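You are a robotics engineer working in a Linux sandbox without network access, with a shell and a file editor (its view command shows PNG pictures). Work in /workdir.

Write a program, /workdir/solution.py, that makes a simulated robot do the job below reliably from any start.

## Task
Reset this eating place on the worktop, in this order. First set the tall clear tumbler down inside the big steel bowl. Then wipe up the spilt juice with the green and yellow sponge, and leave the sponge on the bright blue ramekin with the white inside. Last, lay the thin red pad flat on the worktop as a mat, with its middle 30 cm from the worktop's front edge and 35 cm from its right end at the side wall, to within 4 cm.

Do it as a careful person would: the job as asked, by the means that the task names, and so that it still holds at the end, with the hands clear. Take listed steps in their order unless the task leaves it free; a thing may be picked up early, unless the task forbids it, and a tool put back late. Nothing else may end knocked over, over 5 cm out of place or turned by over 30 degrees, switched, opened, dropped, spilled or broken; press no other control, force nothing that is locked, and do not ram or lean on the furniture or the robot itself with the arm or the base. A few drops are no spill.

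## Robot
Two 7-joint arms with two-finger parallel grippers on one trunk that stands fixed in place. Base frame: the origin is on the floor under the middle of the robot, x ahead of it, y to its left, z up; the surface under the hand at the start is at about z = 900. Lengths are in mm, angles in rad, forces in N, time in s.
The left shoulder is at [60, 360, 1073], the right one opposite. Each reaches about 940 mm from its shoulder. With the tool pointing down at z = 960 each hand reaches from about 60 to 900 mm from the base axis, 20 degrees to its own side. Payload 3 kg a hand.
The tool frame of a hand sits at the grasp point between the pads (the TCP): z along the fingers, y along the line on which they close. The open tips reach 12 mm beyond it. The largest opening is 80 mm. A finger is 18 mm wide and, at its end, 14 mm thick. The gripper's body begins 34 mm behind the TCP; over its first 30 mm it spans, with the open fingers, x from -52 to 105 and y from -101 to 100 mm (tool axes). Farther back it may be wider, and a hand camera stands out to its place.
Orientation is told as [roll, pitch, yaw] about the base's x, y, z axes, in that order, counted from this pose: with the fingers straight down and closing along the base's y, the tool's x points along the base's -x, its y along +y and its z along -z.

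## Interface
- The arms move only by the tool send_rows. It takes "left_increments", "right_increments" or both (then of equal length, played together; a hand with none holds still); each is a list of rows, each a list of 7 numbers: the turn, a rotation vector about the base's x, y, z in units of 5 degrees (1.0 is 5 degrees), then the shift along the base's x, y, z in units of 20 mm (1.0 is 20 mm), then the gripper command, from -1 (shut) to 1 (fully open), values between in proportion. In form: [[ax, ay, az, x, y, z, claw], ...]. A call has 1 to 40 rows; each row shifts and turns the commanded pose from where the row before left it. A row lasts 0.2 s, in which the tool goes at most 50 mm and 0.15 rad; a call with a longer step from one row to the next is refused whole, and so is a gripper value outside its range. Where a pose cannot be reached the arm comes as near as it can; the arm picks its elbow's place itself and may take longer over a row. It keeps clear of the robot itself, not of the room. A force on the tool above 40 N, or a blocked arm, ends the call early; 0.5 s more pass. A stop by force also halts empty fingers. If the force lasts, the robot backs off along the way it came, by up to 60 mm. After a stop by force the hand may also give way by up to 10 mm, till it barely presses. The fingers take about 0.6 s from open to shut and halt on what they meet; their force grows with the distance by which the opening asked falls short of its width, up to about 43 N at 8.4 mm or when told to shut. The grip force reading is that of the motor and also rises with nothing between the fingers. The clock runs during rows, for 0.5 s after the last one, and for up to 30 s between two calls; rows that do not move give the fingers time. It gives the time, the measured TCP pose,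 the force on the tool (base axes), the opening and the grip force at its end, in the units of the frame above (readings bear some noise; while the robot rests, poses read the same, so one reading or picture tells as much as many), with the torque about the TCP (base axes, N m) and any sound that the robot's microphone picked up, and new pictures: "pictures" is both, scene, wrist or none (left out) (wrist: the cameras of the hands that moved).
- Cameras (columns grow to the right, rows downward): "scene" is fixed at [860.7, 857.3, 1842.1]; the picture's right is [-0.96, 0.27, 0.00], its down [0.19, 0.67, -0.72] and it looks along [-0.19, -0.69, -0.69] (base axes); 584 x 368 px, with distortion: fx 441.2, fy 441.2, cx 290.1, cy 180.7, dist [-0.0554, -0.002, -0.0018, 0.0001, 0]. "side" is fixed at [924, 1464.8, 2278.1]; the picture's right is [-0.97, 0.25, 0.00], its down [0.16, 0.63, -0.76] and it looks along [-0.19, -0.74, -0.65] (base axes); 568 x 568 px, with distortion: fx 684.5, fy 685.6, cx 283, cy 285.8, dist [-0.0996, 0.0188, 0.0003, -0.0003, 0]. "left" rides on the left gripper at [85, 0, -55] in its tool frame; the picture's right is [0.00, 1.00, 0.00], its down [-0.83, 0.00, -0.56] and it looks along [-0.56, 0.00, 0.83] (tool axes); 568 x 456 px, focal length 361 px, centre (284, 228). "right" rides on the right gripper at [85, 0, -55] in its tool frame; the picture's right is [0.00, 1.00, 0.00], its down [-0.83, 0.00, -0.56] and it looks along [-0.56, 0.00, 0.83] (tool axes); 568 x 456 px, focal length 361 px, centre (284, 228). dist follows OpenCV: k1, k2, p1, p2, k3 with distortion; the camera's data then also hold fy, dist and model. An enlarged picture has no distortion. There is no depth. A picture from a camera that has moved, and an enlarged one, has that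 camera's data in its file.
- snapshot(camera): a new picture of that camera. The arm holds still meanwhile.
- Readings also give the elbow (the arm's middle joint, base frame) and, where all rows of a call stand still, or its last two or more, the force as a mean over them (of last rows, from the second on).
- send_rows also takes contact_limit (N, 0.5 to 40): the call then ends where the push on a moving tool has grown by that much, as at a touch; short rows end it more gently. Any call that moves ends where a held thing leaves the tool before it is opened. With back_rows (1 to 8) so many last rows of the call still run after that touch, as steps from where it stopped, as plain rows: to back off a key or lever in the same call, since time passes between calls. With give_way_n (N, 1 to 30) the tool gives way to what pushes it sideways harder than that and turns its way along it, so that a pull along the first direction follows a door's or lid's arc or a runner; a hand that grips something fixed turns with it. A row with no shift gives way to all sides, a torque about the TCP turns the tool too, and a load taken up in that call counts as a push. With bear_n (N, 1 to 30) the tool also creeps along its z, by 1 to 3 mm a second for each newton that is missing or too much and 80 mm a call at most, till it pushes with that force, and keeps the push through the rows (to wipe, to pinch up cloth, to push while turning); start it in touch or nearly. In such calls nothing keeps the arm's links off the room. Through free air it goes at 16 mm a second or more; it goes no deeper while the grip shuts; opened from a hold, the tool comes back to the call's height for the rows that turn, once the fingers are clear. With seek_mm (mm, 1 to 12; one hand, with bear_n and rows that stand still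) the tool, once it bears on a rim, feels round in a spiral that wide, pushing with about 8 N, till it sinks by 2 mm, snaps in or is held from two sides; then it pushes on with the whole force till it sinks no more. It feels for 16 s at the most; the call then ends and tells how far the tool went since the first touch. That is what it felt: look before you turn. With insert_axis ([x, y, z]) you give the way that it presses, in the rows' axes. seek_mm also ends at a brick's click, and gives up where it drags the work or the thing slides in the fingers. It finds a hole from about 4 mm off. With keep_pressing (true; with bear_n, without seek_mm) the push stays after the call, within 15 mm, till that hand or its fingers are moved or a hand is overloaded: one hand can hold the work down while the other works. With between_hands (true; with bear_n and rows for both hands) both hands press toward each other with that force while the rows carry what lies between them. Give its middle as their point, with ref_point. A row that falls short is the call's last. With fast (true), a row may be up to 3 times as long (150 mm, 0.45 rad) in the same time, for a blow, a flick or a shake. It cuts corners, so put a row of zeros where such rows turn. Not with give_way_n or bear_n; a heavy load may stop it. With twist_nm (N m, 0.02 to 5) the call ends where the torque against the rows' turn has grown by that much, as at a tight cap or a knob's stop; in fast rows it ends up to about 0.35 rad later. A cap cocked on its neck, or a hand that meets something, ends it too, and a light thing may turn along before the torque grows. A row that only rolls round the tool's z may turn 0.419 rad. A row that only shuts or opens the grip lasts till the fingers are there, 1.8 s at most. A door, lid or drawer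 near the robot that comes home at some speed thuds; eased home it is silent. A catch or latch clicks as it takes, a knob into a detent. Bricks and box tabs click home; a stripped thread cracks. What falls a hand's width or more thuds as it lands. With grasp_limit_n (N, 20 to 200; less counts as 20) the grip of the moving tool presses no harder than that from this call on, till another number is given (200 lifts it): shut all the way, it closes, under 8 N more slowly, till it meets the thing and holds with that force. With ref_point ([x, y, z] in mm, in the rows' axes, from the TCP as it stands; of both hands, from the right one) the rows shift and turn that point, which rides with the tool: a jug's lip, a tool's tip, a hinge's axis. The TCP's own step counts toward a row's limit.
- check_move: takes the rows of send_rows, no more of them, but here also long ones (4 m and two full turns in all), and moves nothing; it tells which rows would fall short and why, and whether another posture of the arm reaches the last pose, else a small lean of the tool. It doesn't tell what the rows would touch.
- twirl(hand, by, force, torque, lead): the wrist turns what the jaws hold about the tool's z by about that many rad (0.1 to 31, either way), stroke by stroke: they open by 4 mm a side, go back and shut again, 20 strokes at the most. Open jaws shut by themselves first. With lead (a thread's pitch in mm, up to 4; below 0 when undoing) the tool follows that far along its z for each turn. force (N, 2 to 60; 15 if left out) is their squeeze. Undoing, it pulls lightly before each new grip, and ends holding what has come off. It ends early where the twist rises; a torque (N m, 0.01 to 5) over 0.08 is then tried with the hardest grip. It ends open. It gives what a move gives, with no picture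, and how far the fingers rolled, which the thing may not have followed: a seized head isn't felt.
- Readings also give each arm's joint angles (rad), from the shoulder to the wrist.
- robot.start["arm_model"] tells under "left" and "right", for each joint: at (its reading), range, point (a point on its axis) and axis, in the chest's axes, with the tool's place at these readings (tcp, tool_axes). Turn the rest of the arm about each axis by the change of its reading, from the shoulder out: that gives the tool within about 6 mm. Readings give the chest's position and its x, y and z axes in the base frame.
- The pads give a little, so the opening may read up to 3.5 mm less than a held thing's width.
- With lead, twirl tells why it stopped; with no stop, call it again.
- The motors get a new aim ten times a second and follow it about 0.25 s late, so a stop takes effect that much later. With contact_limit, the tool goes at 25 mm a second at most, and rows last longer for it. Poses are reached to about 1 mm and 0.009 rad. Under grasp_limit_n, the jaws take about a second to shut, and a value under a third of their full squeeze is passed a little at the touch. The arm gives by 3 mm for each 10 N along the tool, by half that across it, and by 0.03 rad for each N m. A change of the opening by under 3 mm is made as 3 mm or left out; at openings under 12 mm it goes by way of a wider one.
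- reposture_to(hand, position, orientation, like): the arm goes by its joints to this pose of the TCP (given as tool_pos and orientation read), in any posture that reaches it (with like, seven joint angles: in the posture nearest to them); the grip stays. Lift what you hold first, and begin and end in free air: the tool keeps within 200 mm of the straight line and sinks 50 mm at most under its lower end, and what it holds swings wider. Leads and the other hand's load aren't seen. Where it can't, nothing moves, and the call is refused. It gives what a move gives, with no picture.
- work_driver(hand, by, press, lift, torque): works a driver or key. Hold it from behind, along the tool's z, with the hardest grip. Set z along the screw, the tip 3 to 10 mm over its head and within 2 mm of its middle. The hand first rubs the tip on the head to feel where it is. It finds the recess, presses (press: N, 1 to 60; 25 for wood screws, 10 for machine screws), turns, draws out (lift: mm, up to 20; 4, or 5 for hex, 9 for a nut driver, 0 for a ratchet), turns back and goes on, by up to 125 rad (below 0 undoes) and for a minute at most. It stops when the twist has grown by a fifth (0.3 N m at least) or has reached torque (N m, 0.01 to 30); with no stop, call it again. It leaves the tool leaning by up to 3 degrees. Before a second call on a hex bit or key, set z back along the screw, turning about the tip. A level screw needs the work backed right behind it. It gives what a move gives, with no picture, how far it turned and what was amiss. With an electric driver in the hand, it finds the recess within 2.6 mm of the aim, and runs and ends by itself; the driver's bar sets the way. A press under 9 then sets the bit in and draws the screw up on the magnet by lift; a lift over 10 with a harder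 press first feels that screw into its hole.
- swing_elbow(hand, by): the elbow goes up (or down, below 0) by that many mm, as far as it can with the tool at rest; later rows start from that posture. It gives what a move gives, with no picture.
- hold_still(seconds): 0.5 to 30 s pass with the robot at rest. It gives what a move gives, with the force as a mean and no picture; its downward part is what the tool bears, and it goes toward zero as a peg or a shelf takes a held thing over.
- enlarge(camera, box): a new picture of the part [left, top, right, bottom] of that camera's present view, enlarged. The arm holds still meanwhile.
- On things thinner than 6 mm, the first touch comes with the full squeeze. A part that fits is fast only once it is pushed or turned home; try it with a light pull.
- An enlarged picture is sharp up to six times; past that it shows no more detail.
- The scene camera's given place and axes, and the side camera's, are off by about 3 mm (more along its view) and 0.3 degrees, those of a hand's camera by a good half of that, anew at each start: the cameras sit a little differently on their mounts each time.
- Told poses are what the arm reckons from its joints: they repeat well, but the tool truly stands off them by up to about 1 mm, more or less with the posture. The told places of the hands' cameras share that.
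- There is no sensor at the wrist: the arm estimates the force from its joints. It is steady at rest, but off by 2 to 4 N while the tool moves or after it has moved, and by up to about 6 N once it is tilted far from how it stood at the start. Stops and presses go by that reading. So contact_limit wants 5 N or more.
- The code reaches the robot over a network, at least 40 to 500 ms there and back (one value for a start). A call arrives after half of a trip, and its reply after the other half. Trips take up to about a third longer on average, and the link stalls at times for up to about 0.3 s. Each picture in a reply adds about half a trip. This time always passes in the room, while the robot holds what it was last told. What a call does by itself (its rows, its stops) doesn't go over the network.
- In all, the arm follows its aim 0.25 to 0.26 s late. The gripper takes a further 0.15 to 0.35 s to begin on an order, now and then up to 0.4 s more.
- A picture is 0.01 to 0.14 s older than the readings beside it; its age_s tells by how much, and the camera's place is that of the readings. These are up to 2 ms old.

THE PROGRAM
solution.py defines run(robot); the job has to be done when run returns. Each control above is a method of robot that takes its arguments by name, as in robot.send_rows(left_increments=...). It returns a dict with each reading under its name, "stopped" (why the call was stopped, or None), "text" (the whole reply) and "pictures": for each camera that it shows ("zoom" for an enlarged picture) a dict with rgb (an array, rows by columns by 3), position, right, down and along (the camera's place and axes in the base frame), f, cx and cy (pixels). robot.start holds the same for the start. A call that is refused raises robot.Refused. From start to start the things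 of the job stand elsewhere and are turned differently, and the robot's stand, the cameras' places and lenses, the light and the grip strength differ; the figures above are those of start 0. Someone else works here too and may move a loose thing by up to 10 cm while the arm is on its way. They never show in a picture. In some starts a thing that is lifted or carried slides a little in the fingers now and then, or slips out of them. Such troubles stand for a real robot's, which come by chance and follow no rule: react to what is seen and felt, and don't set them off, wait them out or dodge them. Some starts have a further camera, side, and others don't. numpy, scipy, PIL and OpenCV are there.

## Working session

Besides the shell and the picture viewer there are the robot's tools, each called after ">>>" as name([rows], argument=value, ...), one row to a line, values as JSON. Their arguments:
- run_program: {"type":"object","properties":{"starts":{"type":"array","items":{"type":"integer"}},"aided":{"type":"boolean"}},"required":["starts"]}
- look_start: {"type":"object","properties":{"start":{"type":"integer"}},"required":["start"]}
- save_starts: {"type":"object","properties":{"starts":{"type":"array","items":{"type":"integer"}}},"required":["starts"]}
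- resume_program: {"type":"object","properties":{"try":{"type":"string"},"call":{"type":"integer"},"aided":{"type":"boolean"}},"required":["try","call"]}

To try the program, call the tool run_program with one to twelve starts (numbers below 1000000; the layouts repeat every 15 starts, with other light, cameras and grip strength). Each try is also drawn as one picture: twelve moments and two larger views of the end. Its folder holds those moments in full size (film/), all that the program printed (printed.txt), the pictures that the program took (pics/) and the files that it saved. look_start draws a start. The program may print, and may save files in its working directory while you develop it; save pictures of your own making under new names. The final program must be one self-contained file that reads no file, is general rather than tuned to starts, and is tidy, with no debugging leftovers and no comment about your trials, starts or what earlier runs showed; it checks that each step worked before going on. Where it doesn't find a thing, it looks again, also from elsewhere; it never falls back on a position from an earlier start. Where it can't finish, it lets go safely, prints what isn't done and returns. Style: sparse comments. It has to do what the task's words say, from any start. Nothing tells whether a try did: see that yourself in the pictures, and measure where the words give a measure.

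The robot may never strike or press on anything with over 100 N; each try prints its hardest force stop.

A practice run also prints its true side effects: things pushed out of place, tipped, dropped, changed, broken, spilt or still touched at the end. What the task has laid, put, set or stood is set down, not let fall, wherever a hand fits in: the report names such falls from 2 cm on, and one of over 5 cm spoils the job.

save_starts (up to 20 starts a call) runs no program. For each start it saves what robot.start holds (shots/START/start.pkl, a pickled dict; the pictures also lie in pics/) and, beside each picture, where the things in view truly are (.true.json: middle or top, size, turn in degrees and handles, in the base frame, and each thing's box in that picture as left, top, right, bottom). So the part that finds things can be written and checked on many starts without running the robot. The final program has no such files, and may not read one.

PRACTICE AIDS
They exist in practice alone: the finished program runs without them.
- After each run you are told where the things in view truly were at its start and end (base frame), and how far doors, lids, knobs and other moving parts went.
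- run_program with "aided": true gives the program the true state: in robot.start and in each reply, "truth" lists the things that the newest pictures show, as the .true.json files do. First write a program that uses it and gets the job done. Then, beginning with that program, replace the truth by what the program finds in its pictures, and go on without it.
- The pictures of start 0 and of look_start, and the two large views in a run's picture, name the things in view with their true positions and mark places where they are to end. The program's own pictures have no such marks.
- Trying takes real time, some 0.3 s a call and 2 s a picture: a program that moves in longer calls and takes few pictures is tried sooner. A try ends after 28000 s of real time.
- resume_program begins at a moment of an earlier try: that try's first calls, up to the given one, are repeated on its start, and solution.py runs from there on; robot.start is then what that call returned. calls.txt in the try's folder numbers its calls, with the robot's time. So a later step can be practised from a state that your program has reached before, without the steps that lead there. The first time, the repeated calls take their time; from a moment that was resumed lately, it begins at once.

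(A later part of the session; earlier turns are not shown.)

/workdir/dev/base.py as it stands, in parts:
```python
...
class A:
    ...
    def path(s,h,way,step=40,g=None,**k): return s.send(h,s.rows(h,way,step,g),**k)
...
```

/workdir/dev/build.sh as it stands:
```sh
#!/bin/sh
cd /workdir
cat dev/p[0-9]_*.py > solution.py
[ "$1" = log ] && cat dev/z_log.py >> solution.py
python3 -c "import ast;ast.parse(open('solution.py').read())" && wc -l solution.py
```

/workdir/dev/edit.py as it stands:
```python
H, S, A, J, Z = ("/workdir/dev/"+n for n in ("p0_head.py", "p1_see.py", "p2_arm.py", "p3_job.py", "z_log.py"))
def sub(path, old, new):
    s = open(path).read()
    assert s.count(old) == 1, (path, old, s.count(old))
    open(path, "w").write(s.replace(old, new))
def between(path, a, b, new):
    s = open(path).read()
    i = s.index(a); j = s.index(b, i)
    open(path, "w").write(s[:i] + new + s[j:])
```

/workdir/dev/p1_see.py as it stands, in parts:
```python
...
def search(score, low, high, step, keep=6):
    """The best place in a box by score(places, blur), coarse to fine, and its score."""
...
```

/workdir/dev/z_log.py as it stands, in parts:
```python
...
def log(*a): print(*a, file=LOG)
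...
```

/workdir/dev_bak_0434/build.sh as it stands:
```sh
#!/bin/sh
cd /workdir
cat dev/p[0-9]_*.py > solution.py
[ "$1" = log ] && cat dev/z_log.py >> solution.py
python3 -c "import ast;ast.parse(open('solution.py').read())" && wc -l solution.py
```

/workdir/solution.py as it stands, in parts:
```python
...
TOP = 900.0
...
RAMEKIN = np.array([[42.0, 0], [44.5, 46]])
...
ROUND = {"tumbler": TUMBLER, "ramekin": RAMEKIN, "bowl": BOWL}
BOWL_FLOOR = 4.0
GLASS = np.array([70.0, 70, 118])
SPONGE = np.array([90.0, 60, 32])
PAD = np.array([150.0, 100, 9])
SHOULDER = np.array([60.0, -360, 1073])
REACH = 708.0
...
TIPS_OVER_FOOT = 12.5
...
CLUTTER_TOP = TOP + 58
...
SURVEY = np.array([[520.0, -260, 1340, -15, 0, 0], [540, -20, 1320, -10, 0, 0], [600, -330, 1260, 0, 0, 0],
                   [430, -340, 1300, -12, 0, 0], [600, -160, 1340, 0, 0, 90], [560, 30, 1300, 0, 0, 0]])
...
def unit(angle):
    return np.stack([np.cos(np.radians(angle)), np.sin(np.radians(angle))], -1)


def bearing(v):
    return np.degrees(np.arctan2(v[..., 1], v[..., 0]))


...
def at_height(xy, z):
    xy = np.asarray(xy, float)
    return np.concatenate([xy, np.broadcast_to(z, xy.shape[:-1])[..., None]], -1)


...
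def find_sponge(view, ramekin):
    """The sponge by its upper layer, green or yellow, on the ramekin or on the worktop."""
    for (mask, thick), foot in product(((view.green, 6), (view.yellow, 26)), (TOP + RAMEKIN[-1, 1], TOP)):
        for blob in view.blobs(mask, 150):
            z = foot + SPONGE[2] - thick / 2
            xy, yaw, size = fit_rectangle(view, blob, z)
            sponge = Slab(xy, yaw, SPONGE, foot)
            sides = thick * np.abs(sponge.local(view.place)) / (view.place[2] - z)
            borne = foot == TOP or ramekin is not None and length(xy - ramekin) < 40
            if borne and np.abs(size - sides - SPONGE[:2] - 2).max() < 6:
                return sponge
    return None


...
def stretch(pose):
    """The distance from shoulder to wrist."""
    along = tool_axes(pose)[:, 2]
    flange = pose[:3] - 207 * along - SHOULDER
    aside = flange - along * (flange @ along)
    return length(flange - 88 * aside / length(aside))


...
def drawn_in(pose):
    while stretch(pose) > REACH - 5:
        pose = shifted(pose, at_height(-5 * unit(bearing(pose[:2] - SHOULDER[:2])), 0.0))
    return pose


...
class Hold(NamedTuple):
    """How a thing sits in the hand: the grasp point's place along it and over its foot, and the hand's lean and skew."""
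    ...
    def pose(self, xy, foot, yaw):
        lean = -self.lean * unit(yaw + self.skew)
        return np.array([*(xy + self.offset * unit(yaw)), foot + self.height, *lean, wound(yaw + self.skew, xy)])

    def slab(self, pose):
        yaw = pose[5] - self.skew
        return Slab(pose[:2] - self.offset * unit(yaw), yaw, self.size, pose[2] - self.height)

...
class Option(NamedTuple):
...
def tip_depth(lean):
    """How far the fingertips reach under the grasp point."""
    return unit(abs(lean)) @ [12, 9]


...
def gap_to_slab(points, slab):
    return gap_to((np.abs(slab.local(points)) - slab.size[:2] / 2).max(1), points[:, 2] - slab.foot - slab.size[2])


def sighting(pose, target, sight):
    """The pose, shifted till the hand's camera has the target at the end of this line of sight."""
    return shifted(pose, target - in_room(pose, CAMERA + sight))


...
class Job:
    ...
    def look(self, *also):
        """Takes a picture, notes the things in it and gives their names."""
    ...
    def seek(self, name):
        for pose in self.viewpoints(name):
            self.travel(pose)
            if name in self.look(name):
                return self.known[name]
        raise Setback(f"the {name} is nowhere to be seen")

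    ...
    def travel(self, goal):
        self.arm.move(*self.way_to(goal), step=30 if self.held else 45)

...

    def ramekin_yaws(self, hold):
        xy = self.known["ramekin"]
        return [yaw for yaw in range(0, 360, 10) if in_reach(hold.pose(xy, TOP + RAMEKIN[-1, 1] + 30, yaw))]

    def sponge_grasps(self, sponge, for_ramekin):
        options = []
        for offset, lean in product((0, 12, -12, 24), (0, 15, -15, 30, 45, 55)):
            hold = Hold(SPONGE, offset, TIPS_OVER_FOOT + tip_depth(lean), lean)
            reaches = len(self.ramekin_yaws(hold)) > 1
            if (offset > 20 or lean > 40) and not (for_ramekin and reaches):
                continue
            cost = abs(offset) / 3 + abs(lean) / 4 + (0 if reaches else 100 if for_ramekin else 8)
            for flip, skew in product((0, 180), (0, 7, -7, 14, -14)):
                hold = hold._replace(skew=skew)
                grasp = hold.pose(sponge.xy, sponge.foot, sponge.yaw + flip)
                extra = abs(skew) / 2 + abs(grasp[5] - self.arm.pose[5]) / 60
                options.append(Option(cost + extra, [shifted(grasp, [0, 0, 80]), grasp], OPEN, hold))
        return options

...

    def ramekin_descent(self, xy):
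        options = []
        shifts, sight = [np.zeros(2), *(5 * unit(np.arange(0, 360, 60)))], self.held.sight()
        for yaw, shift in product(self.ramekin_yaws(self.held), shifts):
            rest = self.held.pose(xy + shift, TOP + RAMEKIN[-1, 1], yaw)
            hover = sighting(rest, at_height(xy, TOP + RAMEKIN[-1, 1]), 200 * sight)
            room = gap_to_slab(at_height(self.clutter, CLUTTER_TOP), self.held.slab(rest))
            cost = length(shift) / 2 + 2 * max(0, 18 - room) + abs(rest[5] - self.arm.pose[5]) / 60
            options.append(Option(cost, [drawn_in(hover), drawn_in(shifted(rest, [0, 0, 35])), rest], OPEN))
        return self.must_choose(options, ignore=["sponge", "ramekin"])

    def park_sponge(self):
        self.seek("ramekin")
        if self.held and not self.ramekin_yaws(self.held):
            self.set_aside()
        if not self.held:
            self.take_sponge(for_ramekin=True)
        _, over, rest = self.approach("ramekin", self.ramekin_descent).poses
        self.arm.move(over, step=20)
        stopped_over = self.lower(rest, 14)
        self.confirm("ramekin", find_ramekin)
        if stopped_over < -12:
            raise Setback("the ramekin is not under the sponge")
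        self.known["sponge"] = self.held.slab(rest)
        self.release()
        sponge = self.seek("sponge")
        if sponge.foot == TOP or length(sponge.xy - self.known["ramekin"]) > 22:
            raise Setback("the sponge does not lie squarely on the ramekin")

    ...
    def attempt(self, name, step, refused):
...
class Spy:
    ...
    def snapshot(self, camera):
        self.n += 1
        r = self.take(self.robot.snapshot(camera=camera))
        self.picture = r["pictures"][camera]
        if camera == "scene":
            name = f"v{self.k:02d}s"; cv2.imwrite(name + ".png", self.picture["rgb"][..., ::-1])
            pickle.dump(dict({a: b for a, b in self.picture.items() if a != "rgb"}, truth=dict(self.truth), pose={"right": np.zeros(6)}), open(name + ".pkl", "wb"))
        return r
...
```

```bash
cd /workdir; grep -H "elbow min" runs/019_*/log.txt | sed 's/.*start//' | tr '\n' ' '; sed -n '/== leave/,$p' runs/019_start58/log.txt | sed 's/el \[[^]]*\]//' | grep -v "truth moved sponge" | cut -c1-200 | head -150
```

```text
12/log.txt:elbow min y -374.0 16/log.txt:elbow min y -378.0 22/log.txt:elbow min y -356.0 29/log.txt:elbow min y -356.0 3/log.txt:elbow min y -401.8 36/log.txt:elbow min y -377.0 39/log.txt:elbow min y -397.0 41/log.txt:elbow min y -374.1 58/log.txt:elbow min y -369.0 68/log.txt:elbow min y -380.2 == leave the sponge on the ramekin
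 78 t=141.1 r rows 9 {} [805.8, -70.1, 1178.0] [-28.  12. 133.] F [-3.0, -0.9, 0.7] w 33.3 gf 9.4  q3 0.126  
 79 picture v14
      look ('ramekin',) ramekin[2.8 2.4] 0.8s
 80 check 9 every row is in reach
      choose 100 (np.float64(3.9), array([ 780.1, -220. ,  924.5,   -0. ,   -0. ,  191. ]), 80.0, None, 'gap', np.float64(60.5)) 0.0s
 81 t=145.3 r rows 9 {} [787.2, -158.1, 1158.8] [ -7.  10. 167.] F [-1.9, 0.7, 1.1] w 33.3 gf 9.3  q3 0.202  
 82 t=146.5 repo right [787.2, -157.8, 1159.0]  q3 0.122 
 83 t=149.1 r rows 9 {} [778.1, -220.5, 1044.6] [  -0.    0. -169.] F [1.2, 0.6, -0.3] w 33.3 gf 9.4  q3 0.12  
 84 t=150.3 r rows 2 {} [779.7, -220.0, 994.5] [   0.   -0. -169.] F [-0.2, -0.5, -0.3] w 33.3 gf 9.3  q3 0.12  
 85 t=151.7 r rows 3 {} [780.4, -219.8, 946.2] [  -0.    0. -169.] F [-2.0, -1.5, 1.2] w 33.3 gf 8.8  q3 0.127  
 86 t=154.2 r rows 8 {'contact_limit': 5} [781.1, -220.0, 924.5] [  -0.    0. -169.] F [-1.3, -1.1, 1.2] w 33.3 gf 9.9  q3 0.094 stopped in row 8 (right hand): the force on the tool changed by as much
 87 t=156.1 r rows 1 {} [780.8, -220.0, 923.8] [  -0.   -0. -169.] F [-1.0, -0.7, -0.3] w 79.9 gf 0.2  q3 0.094  
 88 t=157.8 r rows 5 {} [780.4, -220.4, 983.7] [  -0.   -0. -169.] F [-1.2, -0.5, -2.5] w 79.9 gf 0.0  q3 0.108  
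 89 t=160.3 r rows 8 {} [793.5, -216.5, 1197.3] [   0.   12. -169.] F [-0.3, 0.5, 1.8] w 79.9 gf 0.1  q3 0.141  
 90 picture v15
      look ('sponge',) pad[-0.6  1.1] sponge[-0.3  1.3] 0.7s
 91 check 7 every row is in reach
      choose 150 (np.float64(19.3), array([ 757.1, -223.3,  927.3,   44.2,    8.5,  190.9]), 80.0, (24, np.float64(27.349242404917497), 45, 0), 'gap', np.float64(24.4)) 0.0s
 92 check 7 every row is in reach
      choose 150 (np.float64(19.3), array([ 757.1, -223.3,  927.3,   44.2,    8.5,  190.9]), 80.0, (24, np.float64(27.349242404917497), 45, 0), 'gap', np.float64(24.4)) 0.0s
 93 t=165.1 r rows 9 {} [757.3, -223.7, 1110.3] [   0.   45. -169.] F [-1.2, -0.7, 2.1] w 79.9 gf 0.0  q3 0.127  
 94 t=166.5 r rows 3 {} [756.4, -222.7, 1007.4] [   0.   45. -169.] F [-1.6, 0.7, 1.7] w 79.9 gf 0.1  q3 -0.009  
 95 picture v16
      look ('sponge',) sponge[-0.9  1.6] 0.7s
 96 t=169.4 r rows 3 {} [756.9, -225.1, 949.2] [  -1.   45. -170.] F [-3.1, -0.9, 2.3] w 79.9 gf 0.0  q3 -0.047  
 97 t=171.4 r rows 6 {'contact_limit': 5} [756.6, -221.0, 927.8] [   0.   45. -169.] F [-3.6, 0.0, 3.7] w 79.9 gf 0.1  q3 -0.091  
 98 t=174.4 r rows 1 {} [756.6, -221.0, 930.8] [   0.   45. -169.] F [-2.3, 0.6, 3.9] w 33.0 gf 7.1  q3 -0.093 stopped in row 1 (right hand): the held thing left the tool; the commanded pose is now th
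 99 still F [-2.5, 0.8, 4.1] M [-0.38, 0.04, -0.13] w 33.0 gf 7.4
100 t=177.4 r rows 4 {} [756.8, -221.3, 959.3] [   0.   45. -169.] F [-2.3, -0.8, 0.1] w 33.0 gf 6.8  q3 -0.07  
101 still F [-2.6, -0.9, 0.2] M [-0.16, -0.15, -0.06] w 33.0 gf 6.2
102 check 10 every row is in reach
      choose 28 (np.float64(23.2), array([907.7, -35.1, 973.3,  42.3,  15.4, 200. ]), 80.0, None, 'gap', np.float64(9.0)) 0.1s
103 t=182.0 r rows 9 {} [772.4, -208.9, 1145.2] [   0.   45. -167.] F [-2.8, 0.7, 1.8] w 33.0 gf 6.5  q3 0.251  
104 t=183.3 repo right [772.5, -208.5, 1145.1]  q3 0.108 
105 t=185.9 r rows 9 {} [851.7, -146.5, 1029.6] [  -0.   45. -160.] F [-2.1, 0.2, 0.9] w 33.0 gf 6.4  q3 0.164  
106 t=187.0 r rows 1 {} [851.3, -145.5, 1000.2] [   0.   45. -160.] F [-1.5, -0.2, 2.0] w 33.0 gf 6.8  q3 0.162  
107 picture v17
      look ('ramekin',) ramekin[0.4 3.7] 0.8s
108 t=190.4 r rows 7 {} [904.8, -34.0, 1007.7] [   0.   45. -160.] F [-3.0, 0.5, 3.2] w 33.0 gf 5.7  q3 0.047  
      truth moved ramekin [925.0, -25.0, 923.0] -> [945.0, 29.0, 923.0] tilt 0
109 t=191.5 r rows 1 {} [905.3, -34.3, 996.5] [  -0.   45. -161.] F [-2.8, -1.1, 2.3] w 33.0 gf 6.4  q3 0.045  
110 t=194.5 r rows 10 {'contact_limit': 5} [905.3, -35.0, 966.7] [   0.   45. -160.] F [-4.5, -0.8, 3.9] w 33.0 gf 6.7  q3 0.051 stopped in row 10 (right hand): the force on the tool changed by as muc
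111 picture v18l
      confirm ramekin [20.3 51. ] 0.61
!! the ramekin has been moved
113 still F [-4.1, -0.9, 3.7] M [-0.15, -0.17, -0.27] w 33.0 gf 6.8
114 t=199.6 r rows 9 {} [890.8, -40.3, 1143.0] [   0.   45. -160.] F [-1.0, -0.6, 0.8] w 32.6 gf 6.2  q3 0.108  
== leave the sponge on the ramekin
115 t=201.8 r rows 7 {} [880.4, -158.3, 1139.0] [  -2.   30. -160.] F [-2.5, 0.0, 0.9] w 32.6 gf 6.3  q3 0.152  
116 picture v19
      look ('ramekin',) ramekin[-0.6  3.2] 0.8s
117 check 8 every row is in reach
      choose 100 (np.float64(3.1), array([ 697.1, -167. ,  927.3,   43.1,   13. ,  196.9]), 80.0, None, 'gap', np.float64(24.4)) 0.0s
118 t=206.2 r rows 9 {} [737.8, -165.3, 1145.0] [  -0.   42. -162.] F [-1.3, 2.2, -0.6] w 32.6 gf 6.6  q3 0.185  
119 t=208.4 r rows 7 {} [696.8, -166.8, 998.6] [   0.   45. -163.] F [-1.5, 0.8, 2.1] w 32.6 gf 6.9  q3 -0.073  
120 t=209.8 r rows 3 {} [697.6, -168.1, 948.3] [   0.   45. -163.] F [-1.9, -0.3, 3.2] w 32.6 gf 6.3  q3 -0.155  
121 t=212.1 r rows 8 {'contact_limit': 5} [697.4, -167.3, 931.3] [   0.   45. -163.] F [-1.1, -0.8, 3.5] w 33.0 gf 7.2  q3 -0.052 stopped in row 8 (right hand): the force on the tool changed by as muc
122 t=213.8 r rows 1 {} [697.3, -167.3, 930.2] [  -0.   45. -163.] F [-1.9, -0.4, 0.7] w 79.9 gf 0.1  q3 -0.03  
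123 t=215.6 r rows 5 {} [696.8, -167.2, 990.4] [  -0.   45. -163.] F [0.1, -0.1, 0.4] w 79.9 gf 0.1  q3 -0.01  
124 t=218.3 r rows 9 {} [737.3, -154.8, 1177.6] [   0.   19. -163.] F [0.5, -1.8, -0.2] w 79.9 gf 0.1  q3 0.133  
125 t=220.5 r rows 3 {} [758.6, -148.4, 1194.5] [  -0.    6. -163.] F [-1.4, -1.0, -0.7] w 79.9 gf 0.0  q3 0.133  
126 picture v20
      look ('sponge',) pad[-0.6  1.7] sponge[-0.7  1.6] 0.7s
127 check 6 every row is in reach
      choose 120 (np.float64(100.0), array([ 721.3, -159.4,  924.5,   -0. ,   -0. ,  194.4]), 80.0, (0, np.float64(24.5), 0, 0), 'gap', np.float64(57.3)) 0.0s
128 check 6 every row is in reach
      choose 120 (np.float64(100.0), array([ 721.3, -159.4,  924.5,   -0. ,   -0. ,  194.4]), 80.0, (0, np.float64(24.5), 0, 0), 'gap', np.float64(57.3)) 0.0s
129 t=225.7 r rows 8 {} [720.8, -159.6, 1004.3] [   0.    0. -165.] F [0.5, -1.2, -0.1] w 79.9 gf 0.0  q3 0.145  
130 picture v21
      look ('sponge',) pad[-0.3  2.2] sponge[-1.4  2.1] 0.7s
131 t=228.3 r rows 3 {} [721.1, -159.7, 946.5] [   0.   -0. -166.] F [-2.0, 1.9, 0.4] w 79.9 gf 0.1  q3 0.145  
132 t=230.3 r rows 6 {'contact_limit': 5} [720.3, -158.4, 924.4] [   0.   -0. -165.] F [-1.5, 0.3, 2.3] w 79.9 gf 0.0  q3 0.113  
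133 t=233.1 r rows 1 {} [720.6, -158.1, 925.0] [   0.    0. -165.] F [-0.7, -0.5, 4.6] w 27.5 gf 13.7  q3 0.113 stopped in row 1 (right hand): the held thing left the tool; the commanded pose is now t
134 still F [-1.1, -0.4, 2.2] M [0.02, -0.18, -0.04] w 35.0 gf 9.0
135 t=236.0 r rows 4 {} [720.2, -158.0, 955.2] [   0.    0. -165.] F [-1.1, 0.2, -0.9] w 35.0 gf 8.8  q3 0.122  
136 still F [-1.2, 0.1, -0.9] M [-0.08, 0.0, -0.17] w 35.0 gf 9.1
      choose 0 None 0.0s
!! there is no clear way for the hand
137 still F [-1.2, 0.2, -0.9] M [-0.09, -0.01, -0.17] w 35.0 gf 8.2
138 t=241.2 r rows 9 {} [720.1, -158.1, 1126.5] [   0.    0. -165.] F [0.2, -0.6, 0.0] w 35.0 gf 8.5  q3 0.155  
139 t=242.3 r rows 1 {} [720.5, -158.3, 1144.4] [   0.    0. -165.] F [0.3, 0.2, -1.1] w 35.0 gf 9.1  q3 0.157  
== leave the sponge on the ramekin
140 t=245.0 r rows 9 {} [824.5, -20.5, 1178.3] [  -5.   29. -167.] F [-1.4, -0.3, 2.1] w 35.0 gf 8.2  q3 0.183  
141 picture v22
      look ('ramekin',) ramekin[1.1 2.5] 0.7s
142 check 8 every row is in reach
      choose 100 (np.float64(3.0), array([ 720.1, -160. ,  924.5,   -0. ,   -0. ,  196.9]), 80.0, None, 'gap', np.float64(56.7)) 0.0s
143 t=249.2 r rows 9 {} [719.3, -160.7, 1121.2] [  -0.    0. -164.] F [0.1, 1.2, -0.9] w 35.0 gf 8.3  q3 0.136  
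144 t=251.0 r rows 5 {} [720.7, -159.0, 993.9] [  -0.    0. -163.] F [-1.2, 0.1, 0.8] w 35.0 gf 8.8  q3 0.145  
145 t=252.4 r rows 3 {} [720.2, -160.5, 947.0] [  -0.    0. -163.] F [-0.4, -2.0, 0.5] w 35.0 gf 8.6  q3 0.147  
146 t=254.8 r rows 8 {'contact_limit': 5} [720.3, -159.5, 925.6] [   0.    0. -163.] F [-0.5, 0.8, -0.1] w 35.0 gf 9.0  q3 0.145 stopped in row 8 (right hand): the force on the tool changed by as much
147 t=256.4 r rows 1 {} [720.0, -159.5, 925.7] [   0.    0. -163.] F [-0.9, -0.3, -1.0] w 79.9 gf 0.1  q3 0.147  
148 t=258.2 r rows 5 {} [719.8, -160.5, 985.7] [   0.    0. -163.] F [0.0, 0.6, 0.0] w 79.9 gf 0.0  q3 0.162  
149 t=260.6 r rows 8 {} [757.8, -148.1, 1194.2] [   0.    6. -163.] F [-1.8, -0.9, 0.2] w 79.9 gf 0.0  q3 0.192  
150 picture v23
      look ('sponge',) pad[-0.6  1.7] sponge[-0.3  1. ] 0.7s
151 check 6 every row is in reach
      choose 120 (np.float64(100.0), array([ 720.7, -158. ,  924.5,   -0. ,   -0. ,  196.8]), 80.0, (0, np.float64(24.5), 0, 0), 'gap', np.float64(58.8)) 0.0s
152 check 6 every row is in reach
      choose 120 (np.float64(100.0), array([ 720.7, -158. ,  924.5,   -0. ,   -0. ,  196.8]), 80.0, (0, np.float64(24.5), 0, 0), 'gap', np.float64(58.8)) 0.0s
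153 t=264.8 r rows 8 {} [721.2, -157.3, 1004.9] [   0.    0. -163.] F [0.1, 1.3, 1.0] w 79.9 gf 0.1  q3 0.162  
154 picture v24
      look ('sponge',) pad[-0.6  2. ] sponge[-1.1  1. ] 0.7s
155 t=267.5 r rows 3 {} [719.9, -158.2, 946.4] [  -0.    0. -163.] F [-0.4, -0.5, 0.0] w 79.9 gf 0.1  q3 0.166  
156 t=269.5 r rows 6 {'contact_limit': 5} [719.9, -158.2, 924.1] [   0.    0. -163.] F [-1.0, -0.3, -0.2] w 79.9 gf 0.1  q3 0.162  
157 t=272.0 r rows 1 {} [719.9, -158.1, 924.9] [   0.    0. -163.] F [-1.0, 0.2, 2.0] w 33.7 gf 9.6  q3 0.162 stopped in row 1 (right hand): the held thing left the tool; the commanded pose is now the
158 still F [-1.0, -0.7, 1.5] M [-0.05, 0.05, -0.06] w 33.7 gf 9.6
159 t=275.0 r rows 4 {} [719.7, -158.4, 955.2] [   0.    0. -163.] F [1.3, 0.6, -3.0] w 33.7 gf 9.3  q3 0.171  
160 still F [1.3, 0.7, -2.5] M [-0.1, 0.16, -0.11] w 33.7 gf 8.5
      choose 0 None 0.0s
!! there is no clear way for the hand
161 still F [1.3, 0.6, -2.6] M [-0.1, 0.15, -0.11] w 33.7 gf 8.7
162 t=280.3 r rows 9 {} [720.2, -158.4, 1126.0] [   0.    0. -163.] F [0.9, -0.3, -0.9] w 33.7 gf 9.1  q3 0.206  
163 t=281.5 repo right [720.3, -158.9, 1125.8]  q3 0.075 
164 t=282.6 r rows 1 {} [719.9, -157.5, 1145.6] [   0.    0. -163.] F [-0.8, 0.7, -1.4] w 33.7 gf 8.5  q3 0.08  
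== leave the sponge on the ramekin
165 t=285.4 r rows 9 {} [826.3, -21.7, 1177.8] [  -4.   30. -164.] F [-1.2, 0.5, 1.5] w 33.7 gf 9.0  q3 0.112  
166 picture v25
      look ('ramekin',) ramekin[1.  2.6] 0.8s
167 check 8 every row is in reach
      choose 100 (np.float64(3.0), array([ 720.1, -160. ,  924.5,   -0. ,   -0. ,  196.9]), 80.0, None, 'gap', np.float64(57.2)) 0.0s
168 t=289.8 r rows 9 {} [719.8, -161.4, 1120.7] [  -0.    0. -163.] F [-2.1, 0.8, 1.0] w 33.7 gf 8.9  q3 0.07  
169 t=291.6 r rows 5 {} [720.0, -158.7, 994.0] [  -0.   -0. -163.] F [-1.1, 1.9, 1.2] w 33.7 gf 9.5  q3 0.086  
170 t=293.0 r rows 3 {} [720.2, -160.5, 946.5] [   0.   -0. -163.] F [0.1, -0.1, 0.5] w 33.7 gf 9.2  q3 0.087  
171 t=295.6 r rows 8 {'contact_limit': 5} [720.7, -159.5, 924.5] [   0.    0. -163.] F [-2.3, -1.0, 2.3] w 33.7 gf 9.4  q3 0.056 stopped in row 8 (right hand): the force on the tool changed by as much
172 t=297.3 r rows 1 {} [719.9, -159.8, 924.1] [  -0.    0. -163.] F [-0.6, 0.0, 0.8] w 79.9 gf 0.1  q3 0.059  
173 t=299.1 r rows 5 {} [720.3, -160.0, 983.9] [  -0.    0. -163.] F [0.2, 0.3, -1.7] w 79.9 gf 0.0  q3 0.073  
174 t=301.6 r rows 8 {} [757.5, -148.3, 1194.9] [   0.    6. -163.] F [-0.7, -0.7, -0.5] w 79.9 gf 0.0  q3 0.105  
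175 picture v26
      look ('sponge',) pad[-0.9  1.7] sponge[-0.3  1.4] 0.7s
176 check 6 every row is in reach
      choose 120 (np.float64(100.0), array([ 720.7, -157.6,  924.5,   -0. ,   -0. ,  196.8]), 80.0, (0, np.float64(24.5), 0, 0), 'gap', np.float64(59.1)) 0.0s
177 check 6 every row is in reach
      choose 120 (np.float64(100.0), array([ 720.7, -157.6,  924.5,   -0. ,   -0. ,  196.8]), 80.0, (0, np.float64(24.5), 0, 0), 'gap', np.float64(59.1)) 0.0s
178 t=305.9 r rows 8 {} [721.1, -157.7, 1004.8] [   0.    0. -163.] F [0.1, -0.1, -0.6] w 79.9 gf 0.0  q3 0.079  
179 picture v27
      look ('sponge',) pad[-0.5  1.7] sponge[-1.1  1.3] 0.8s
180 t=308.5 r rows 3 {} [719.9, -157.4, 945.2] [   0.    0. -163.] F [-3.0, -0.1, -1.4] w 79.9 gf 0.0  q3 0.086  
181 t=310.5 r rows 6 {'contact_limit': 5} [720.2, -157.7, 924.9] [  -0.    0. -163.] F [-0.8, -1.0, 1.0] w 79.9 gf 0.0  q3 0.091  
182 t=313.0 r rows 1 {} [719.9, -157.7, 926.0] [  -0.    0. -163.] F [-0.4, -1.0, 3.0] w 33.7 gf 9.9  q3 0.091 stopped in row 1 (right hand): the held thing left the tool; the commanded pose is now th
183 still F [-0.1, 0.0, 3.0] M [-0.05, -0.03, -0.08] w 33.7 gf 9.5
184 t=315.9 r rows 4 {} [720.2, -158.2, 955.7] [  -0.    0. -163.] F [0.3, 1.3, -3.4] w 33.3 gf 8.7  q3 0.098  
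185 still F [0.3, 1.5, -3.4] M [-0.21, 0.07, -0.21] w 33.3 gf 9.3
      choose 0 None 0.0s
!! there is no clear way for the hand
186 still F [0.3, 1.4, -3.4] M [-0.2, 0.06, -0.22] w 33.3 gf 9.2
187 t=321.3 r rows 9 {} [719.6, -157.6, 1126.0] [  -0.    0. -163.] F [-0.2, 0.3, -0.3] w 33.3 gf 9.3  q3 0.131  
188 t=322.3 r rows 1 {} [720.1, -157.7, 1144.8] [  -0.    0. -163.] F [1.4, -0.5, -2.3] w 33.3 gf 9.0  q3 0.133  
== leave the sponge on the ramekin
```

View /workdir/runs/019_start58/film.png

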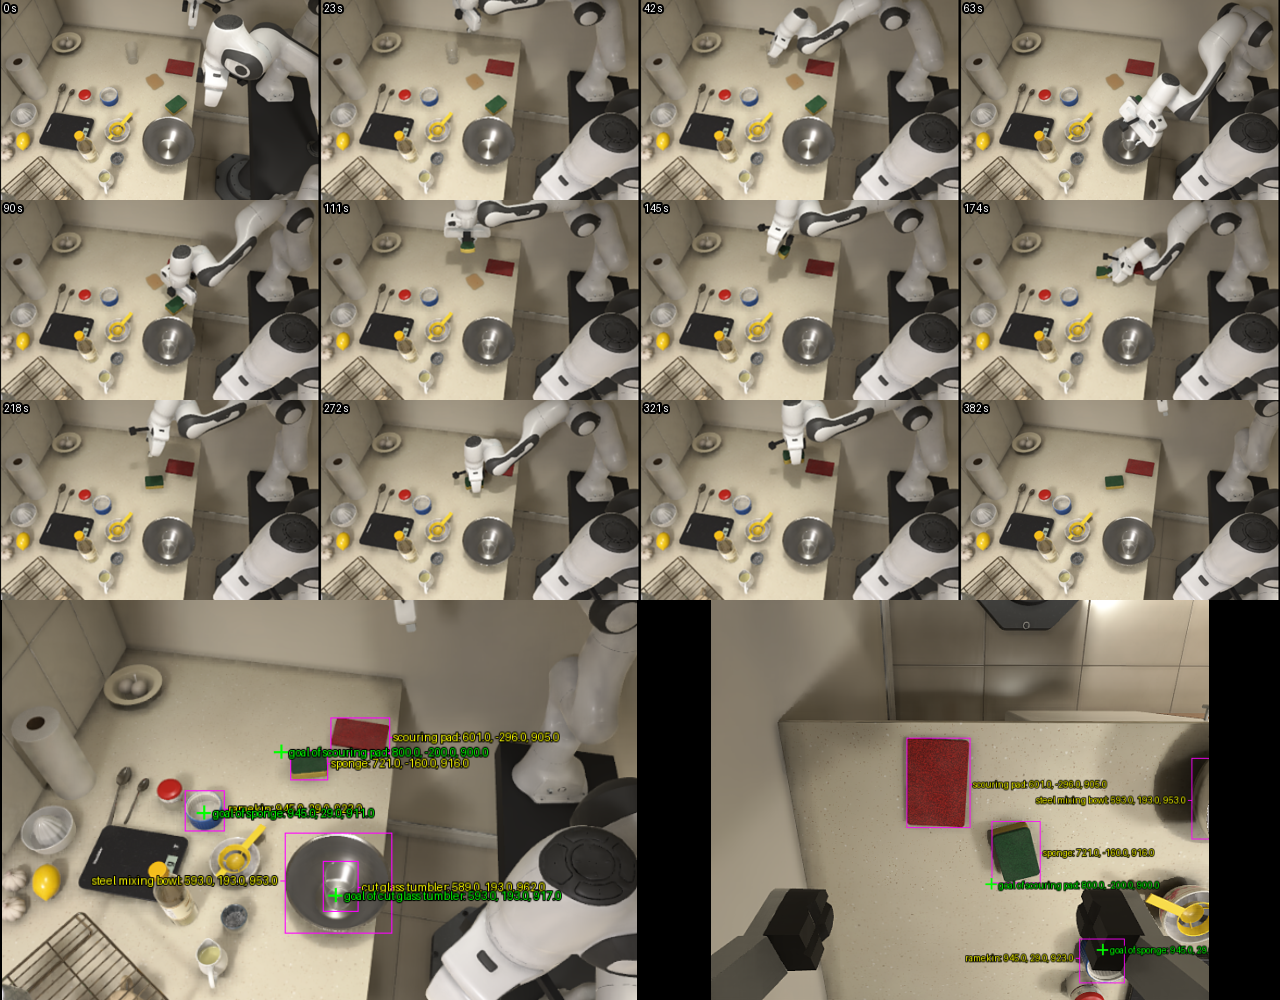

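```bash
cd /workdir/dev; cat > /tmp/ed3.py <<'E'
import sys; sys.path.insert(0,'/workdir/dev')
from edit import *
between(J, "    def ramekin_yaws", "            for flip, skew", '''    def shortfall(self, hold):
        """By how much the arm is too short to lay a sponge, so held, on the middle of the ramekin."""
        xy = self.known["ramekin"]
        yaws = bearing(xy - SHOULDER[:2]) + np.arange(-90, 181, 30)
        return max(0, min(stretch(hold.pose(xy, RIM + 30, yaw)) for yaw in yaws) - REACH + 3)

    def sponge_grasps(self, sponge, for_ramekin):
        options = []
        for offset, lean in product((0, 12, -12, 24, 33), (0, 15, -15, 30, 45, 55)):
            if (offset > 20 or lean > 40) and not for_ramekin:
                continue
            hold = Hold(SPONGE, offset, TIPS_OVER_FOOT + tip_depth(lean), lean)
            cost = abs(offset) / 3 + abs(lean) / 4 + min(5 * self.shortfall(hold), 100 if for_ramekin else 8)
''')
between(J, "    def ramekin_descent", "            options.append(Option(cost, [drawn_in(hover)", '''    def ramekin_descent(self, xy):
        options, sight = [], self.held.sight()
        for yaw, (aside, angle) in product(range(0, 360, 10), [(0, 0), *product((5, 10), range(0, 360, 45))]):
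            rest = self.held.pose(xy + aside * unit(angle), RIM, yaw)
            hover = sighting(rest, at_height(xy, RIM), 200 * sight)
            room = gap_to_slab(at_height(self.clutter, CLUTTER_TOP), self.held.slab(rest))
            cost = aside ** 2 / 6 + 2 * max(0, 18 - room) + abs(rest[5] - self.arm.pose[5]) / 60
''')
sub(J, "if self.held and not self.ramekin_yaws(self.held):", "if self.held and self.shortfall(self.held) > 3:")
sub(S, "(TOP + RAMEKIN[-1, 1], TOP))", "(RIM, TOP))")
sub(H, "BOWL_FLOOR = 4.0\n", "BOWL_FLOOR = 4.0\nRIM = TOP + RAMEKIN[-1, 1]\n")
E
python3 /tmp/ed3.py; grep -n "RAMEKIN\[-1, 1\]" p*.py; sh build.sh log; cat > r1.py <<'E'


def run(robot):
    spy = Spy(robot)
    spy.start = dict(robot.start, pictures={**robot.snapshot(camera="right")["pictures"], **robot.snapshot(camera="left")["pictures"]})
    job = Job(spy)
    job.seek("worktop"); job.travel(SURVEY[1]); job.look()
    for name, step in (("park", job.park_sponge), ("pad", job.lay_pad), ("clear", job.withdraw)):
        print(name, job.attempt(name, step, robot.Refused))
E
cat r1.py >> ../solution.py
```

```text
p0_head.py:27:RIM = TOP + RAMEKIN[-1, 1]
1146 solution.py
```

>>> resume_program(try="019_start58", call=125, aided=true)

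```text
start 58: the program ran to its end; ended at 364 s after 77 calls; force stops 0; side effects: none; picture: runs/020_start58/film.png
truly, at the start (base frame, mm): cut glass tumbler middle [871.0, -304.0, 959.0], turned 154.0 degrees; steel mixing bowl middle [593.0, 193.0, 953.0], turned -8.0 degrees; sponge middle [590.0, -37.0, 916.0]; ramekin middle [925.0, -25.0, 923.0], turned 177.0 degrees; scouring pad middle [601.0, -296.0, 905.0], turned -3.0 degrees; right end of the worktop top [1065.0, -320.0, 900.0], turned -90.0 degrees
truly, at the end (base frame, mm): cut glass tumbler middle [589.0, 193.0, 962.0], turned -160.0 degrees; steel mixing bowl middle [593.0, 193.0, 953.0], turned -8.0 degrees; sponge middle [937.0, 32.0, 962.0]; ramekin middle [945.0, 29.0, 923.0], turned 177.0 degrees; scouring pad middle [798.0, -203.0, 905.0], turned -3.0 degrees; right end of the worktop top [1065.0, -320.0, 900.0], turned -90.0 degrees
truly, parts that move: dial turns from 0 (shut) to 355 (open) degrees: 0 at the start, 0 to 0 on the way, 0 at the end; kitchen scale tare button slides from 0 (shut) to 2 (open) mm: -0 at the start, -0 to -0 on the way, -0 at the end
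park True
pad True
clear True
```

```bash
cd /workdir; sed -n '/== park/,/== pad/p' runs/020_start58/log.txt | sed 's/el \[[^]]*\]//' | cut -c1-220; ls runs/020_start58/*.png | head -30 | tr '\n' ' '
```

```text
== park
  8 t=240.3 r rows 9 {} [766.9, -12.9, 1168.2] [  9. -18.  -1.] F [-0.8, -1.2, 0.2] w 79.9 gf 0.0  q3 -0.037  
  9 t=241.7 r rows 2 {} [798.5, -11.2, 1144.6] [ 10. -22.  -1.] F [-2.2, 1.9, 2.1] w 79.9 gf 0.0  q3 -0.038  
 10 picture v03
      look ('ramekin',) ramekin[ 0.8 -2.3] 0.7s
 11 t=245.5 r rows 9 {} [657.9, -166.0, 1188.1] [ 0. -1.  0.] F [-0.3, 0.6, -1.1] w 79.9 gf 0.1  q3 -0.07  
 12 picture v04
      look ('sponge',) ramekin[ 1.5 -2. ] sponge[-0.4 -2.9] 0.7s
 13 check 17 right hand would fall short: row 17 (row 17: joint 6 at its end (1 is at the shoulder); short by 18.0 mm and 0.0 rad; another posture of the arm reaches the last pose)
 14 check 16 every row is in reach
      choose 300 (np.float64(79.8), array([ 689.7, -172.3,  926.8,   54.5,    7.4,  187.8]), 80.0, (33, np.float64(26.755285634813482), 55, -7), 'gap', np.float64(12.0)) 0.0s
 15 check 17 right hand would fall short: row 17 (row 17: joint 6 at its end (1 is at the shoulder); short by 18.0 mm and 0.0 rad; another posture of the arm reaches the last pose)
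 16 check 16 every row is in reach
      choose 300 (np.float64(79.8), array([ 689.7, -172.3,  926.8,   54.5,    7.4,  187.8]), 80.0, (33, np.float64(26.755285634813482), 55, -7), 'gap', np.float64(12.0)) 0.0s
 17 t=250.5 r rows 9 {} [665.2, -167.5, 1178.4] [ -7. -10.  41.] F [-0.2, 0.1, -0.1] w 79.9 gf 0.1  q3 -0.024  
 18 t=253.2 r rows 9 {} [673.4, -168.4, 1167.8] [-27.  -3.  92.] F [-0.8, -0.1, 0.7] w 79.9 gf 0.1  q3 -0.003  
 19 t=255.8 r rows 9 {} [682.1, -171.0, 1155.5] [-33.  28. 134.] F [-2.1, 1.0, 1.3] w 79.9 gf 0.2  q3 -0.016  
 20 t=258.6 r rows 9 {} [690.6, -172.4, 1110.4] [  -0.   55. -173.] F [-1.6, 2.9, 3.1] w 79.9 gf 0.1  q3 -0.124  
 21 t=260.0 r rows 3 {} [689.4, -171.8, 1008.3] [  -0.   55. -173.] F [-1.1, -0.2, 3.0] w 79.9 gf 0.1  q3 0.017  
 22 picture v05
      look ('sponge',) sponge[-0.6  2.2] 0.6s
 23 t=262.4 r rows 3 {} [689.3, -167.7, 947.6] [  -0.   55. -172.] F [-2.2, -1.4, 1.1] w 79.9 gf 0.1  q3 0.124  
 24 t=264.4 r rows 6 {'contact_limit': 5} [689.3, -167.1, 926.7] [   0.   55. -172.] F [-2.7, 0.8, 1.1] w 79.9 gf 0.0  q3 0.136  
 25 t=266.8 r rows 1 {} [688.9, -167.4, 927.4] [   1.   55. -172.] F [-2.4, 0.3, 4.4] w 32.6 gf 7.5  q3 0.136 stopped in row 1 (right hand): the held thing left the tool; the commanded pose is now the measured one 
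 26 still F [-2.2, -0.4, 3.3] M [-0.41, 0.2, 0.0] w 32.6 gf 7.8
 27 t=269.8 r rows 4 {} [689.2, -167.9, 957.1] [   1.   55. -172.] F [-1.8, -1.0, -0.3] w 32.3 gf 6.0  q3 0.103  
      truth moved sponge [721.0, -160.0, 917.0] -> [721.0, -160.0, 941.0] tilt None
 28 still F [-1.7, -1.0, 0.0] M [-0.15, -0.03, -0.2] w 32.3 gf 6.7
 29 check 10 every row is in reach
      choose 612 (np.float64(16.9), array([908. ,  10.5, 972.8,  50.6,  21.5, 203. ]), 80.0, None, 'gap', np.float64(58.0)) 0.0s
 30 t=277.6 r rows 9 {} [709.1, -160.3, 1145.6] [   1.   55. -170.] F [-2.3, -0.1, 0.7] w 32.3 gf 6.8  q3 -0.065  
      truth moved sponge [722.0, -160.0, 941.0] -> [741.0, -152.0, 1130.0] tilt None
 31 t=280.1 r rows 9 {} [869.4, -103.2, 1117.9] [   0.   55. -157.] F [-1.1, -0.3, 4.0] w 32.3 gf 6.5  q3 0.468  
      truth moved sponge [741.0, -152.0, 1130.0] -> [899.0, -87.0, 1102.0] tilt None
 32 t=281.4 repo right [869.5, -102.8, 1117.3]  q3 0.379 
 33 t=283.2 r rows 5 {} [870.1, -102.4, 980.3] [   0.   55. -157.] F [-2.4, 1.0, 2.3] w 32.3 gf 6.5  q3 0.208  
      truth moved sponge [899.0, -87.0, 1102.0] -> [899.0, -87.0, 965.0] tilt None
 34 t=284.3 repo right [870.1, -102.0, 980.8]  q3 0.206 
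 35 picture v06
      look ('ramekin',) ramekin[1.1 2.8] 0.8s
 36 t=287.7 r rows 7 {} [903.2, 13.1, 1007.6] [   0.   55. -157.] F [-2.6, 0.1, 2.9] w 32.3 gf 6.9  q3 0.175  
      truth moved sponge [900.0, -86.0, 965.0] -> [933.0, 29.0, 992.0] tilt None
 37 t=288.9 r rows 1 {} [906.9, 15.6, 994.7] [   0.   55. -157.] F [-2.6, -1.8, 2.1] w 32.3 gf 6.3  q3 0.185  
      truth moved sponge [933.0, 29.0, 992.0] -> [936.0, 31.0, 979.0] tilt None
 38 t=291.3 r rows 9 {'contact_limit': 5} [907.5, 15.7, 973.3] [   0.   55. -157.] F [-2.6, -1.1, 6.3] w 32.3 gf 7.8  q3 0.18 stopped in row 8 (right hand): the force on the tool changed by as much as was asked; the comm
      truth moved sponge [936.0, 31.0, 979.0] -> [937.0, 32.0, 962.0] tilt None
 39 picture v07l
      confirm ramekin [1.  0.7] 0.4
      confirm ramekin [-5.  -1.7] 0.46
 41 t=294.3 r rows 1 {} [907.9, 15.8, 972.5] [   0.   55. -157.] F [-2.9, -1.0, 2.0] w 79.9 gf 0.1  q3 0.18  
 42 t=296.3 r rows 5 {} [903.9, 13.3, 1033.1] [   0.   55. -157.] F [-3.9, -0.9, 1.9] w 79.9 gf 0.1  q3 0.208  
 43 t=297.4 repo right [903.7, 13.5, 1032.5]  q3 0.208 
 44 t=299.5 r rows 6 {} [834.2, -15.1, 1172.2] [  -1.   42. -157.] F [-2.6, -0.5, 3.1] w 79.9 gf 0.0  q3 0.316  
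 45 t=300.8 repo right [834.3, -14.6, 1172.2]  q3 0.183 
 46 picture v08
      look ('sponge',) sponge[-0.   1.7] 0.6s
== pad
runs/020_start58/film.png runs/020_start58/v01.png runs/020_start58/v02.png runs/020_start58/v03.png runs/020_start58/v04.png runs/020_start58/v05.png runs/020_start58/v06.png runs/020_start58/v07l.png runs/020_start58/v07s.png runs/020_start58/v08.png runs/020_start58/v09.png runs/020_start58/v10.png runs/020_start58/v11.png runs/020_start58/v12.png runs/020_start58/v13.png 
```

```bash
cd /workdir/dev; sed -i 's/200 \* sight/250 * sight/' p3_job.py; sh build.sh log; cat > summ.py <<'E'
import sys,glob,re
for d in sorted(glob.glob(f'/workdir/runs/{sys.argv[1]}_start*'),key=lambda d:int(d.split('start')[-1])):
    L=open(d+'/log.txt').read().splitlines()
    ev=[l.strip()[:150] for l in L if l.startswith('!!') or 'REFUSED' in l or 'fall short' in l]
    moved=[]
    for l in L:
        m=re.search(r'truth moved (ramekin|steel mixing bowl|yellow egg separator|clean floral bowl|oil bottle|salt pot|lemon juice jug) (.*)',l)
        if m: moved.append(m.group(1)+m.group(2))
    juice=[l.split()[1] for l in L if l.strip().startswith('juice')]
    ring=[round(float(l.split()[-1]),3) for l in L if 'stands in' in l]
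    drags=sum("'contact_limit': 20" in l for l in L)
    print(d.split('/')[-1],L[-1],'juice',juice,'ring',ring,'dragcalls',drags,'pics',sum(' picture ' in l for l in L))
    for e in ev+moved: print('     ',e)
E
```

```text
1146 solution.py
```

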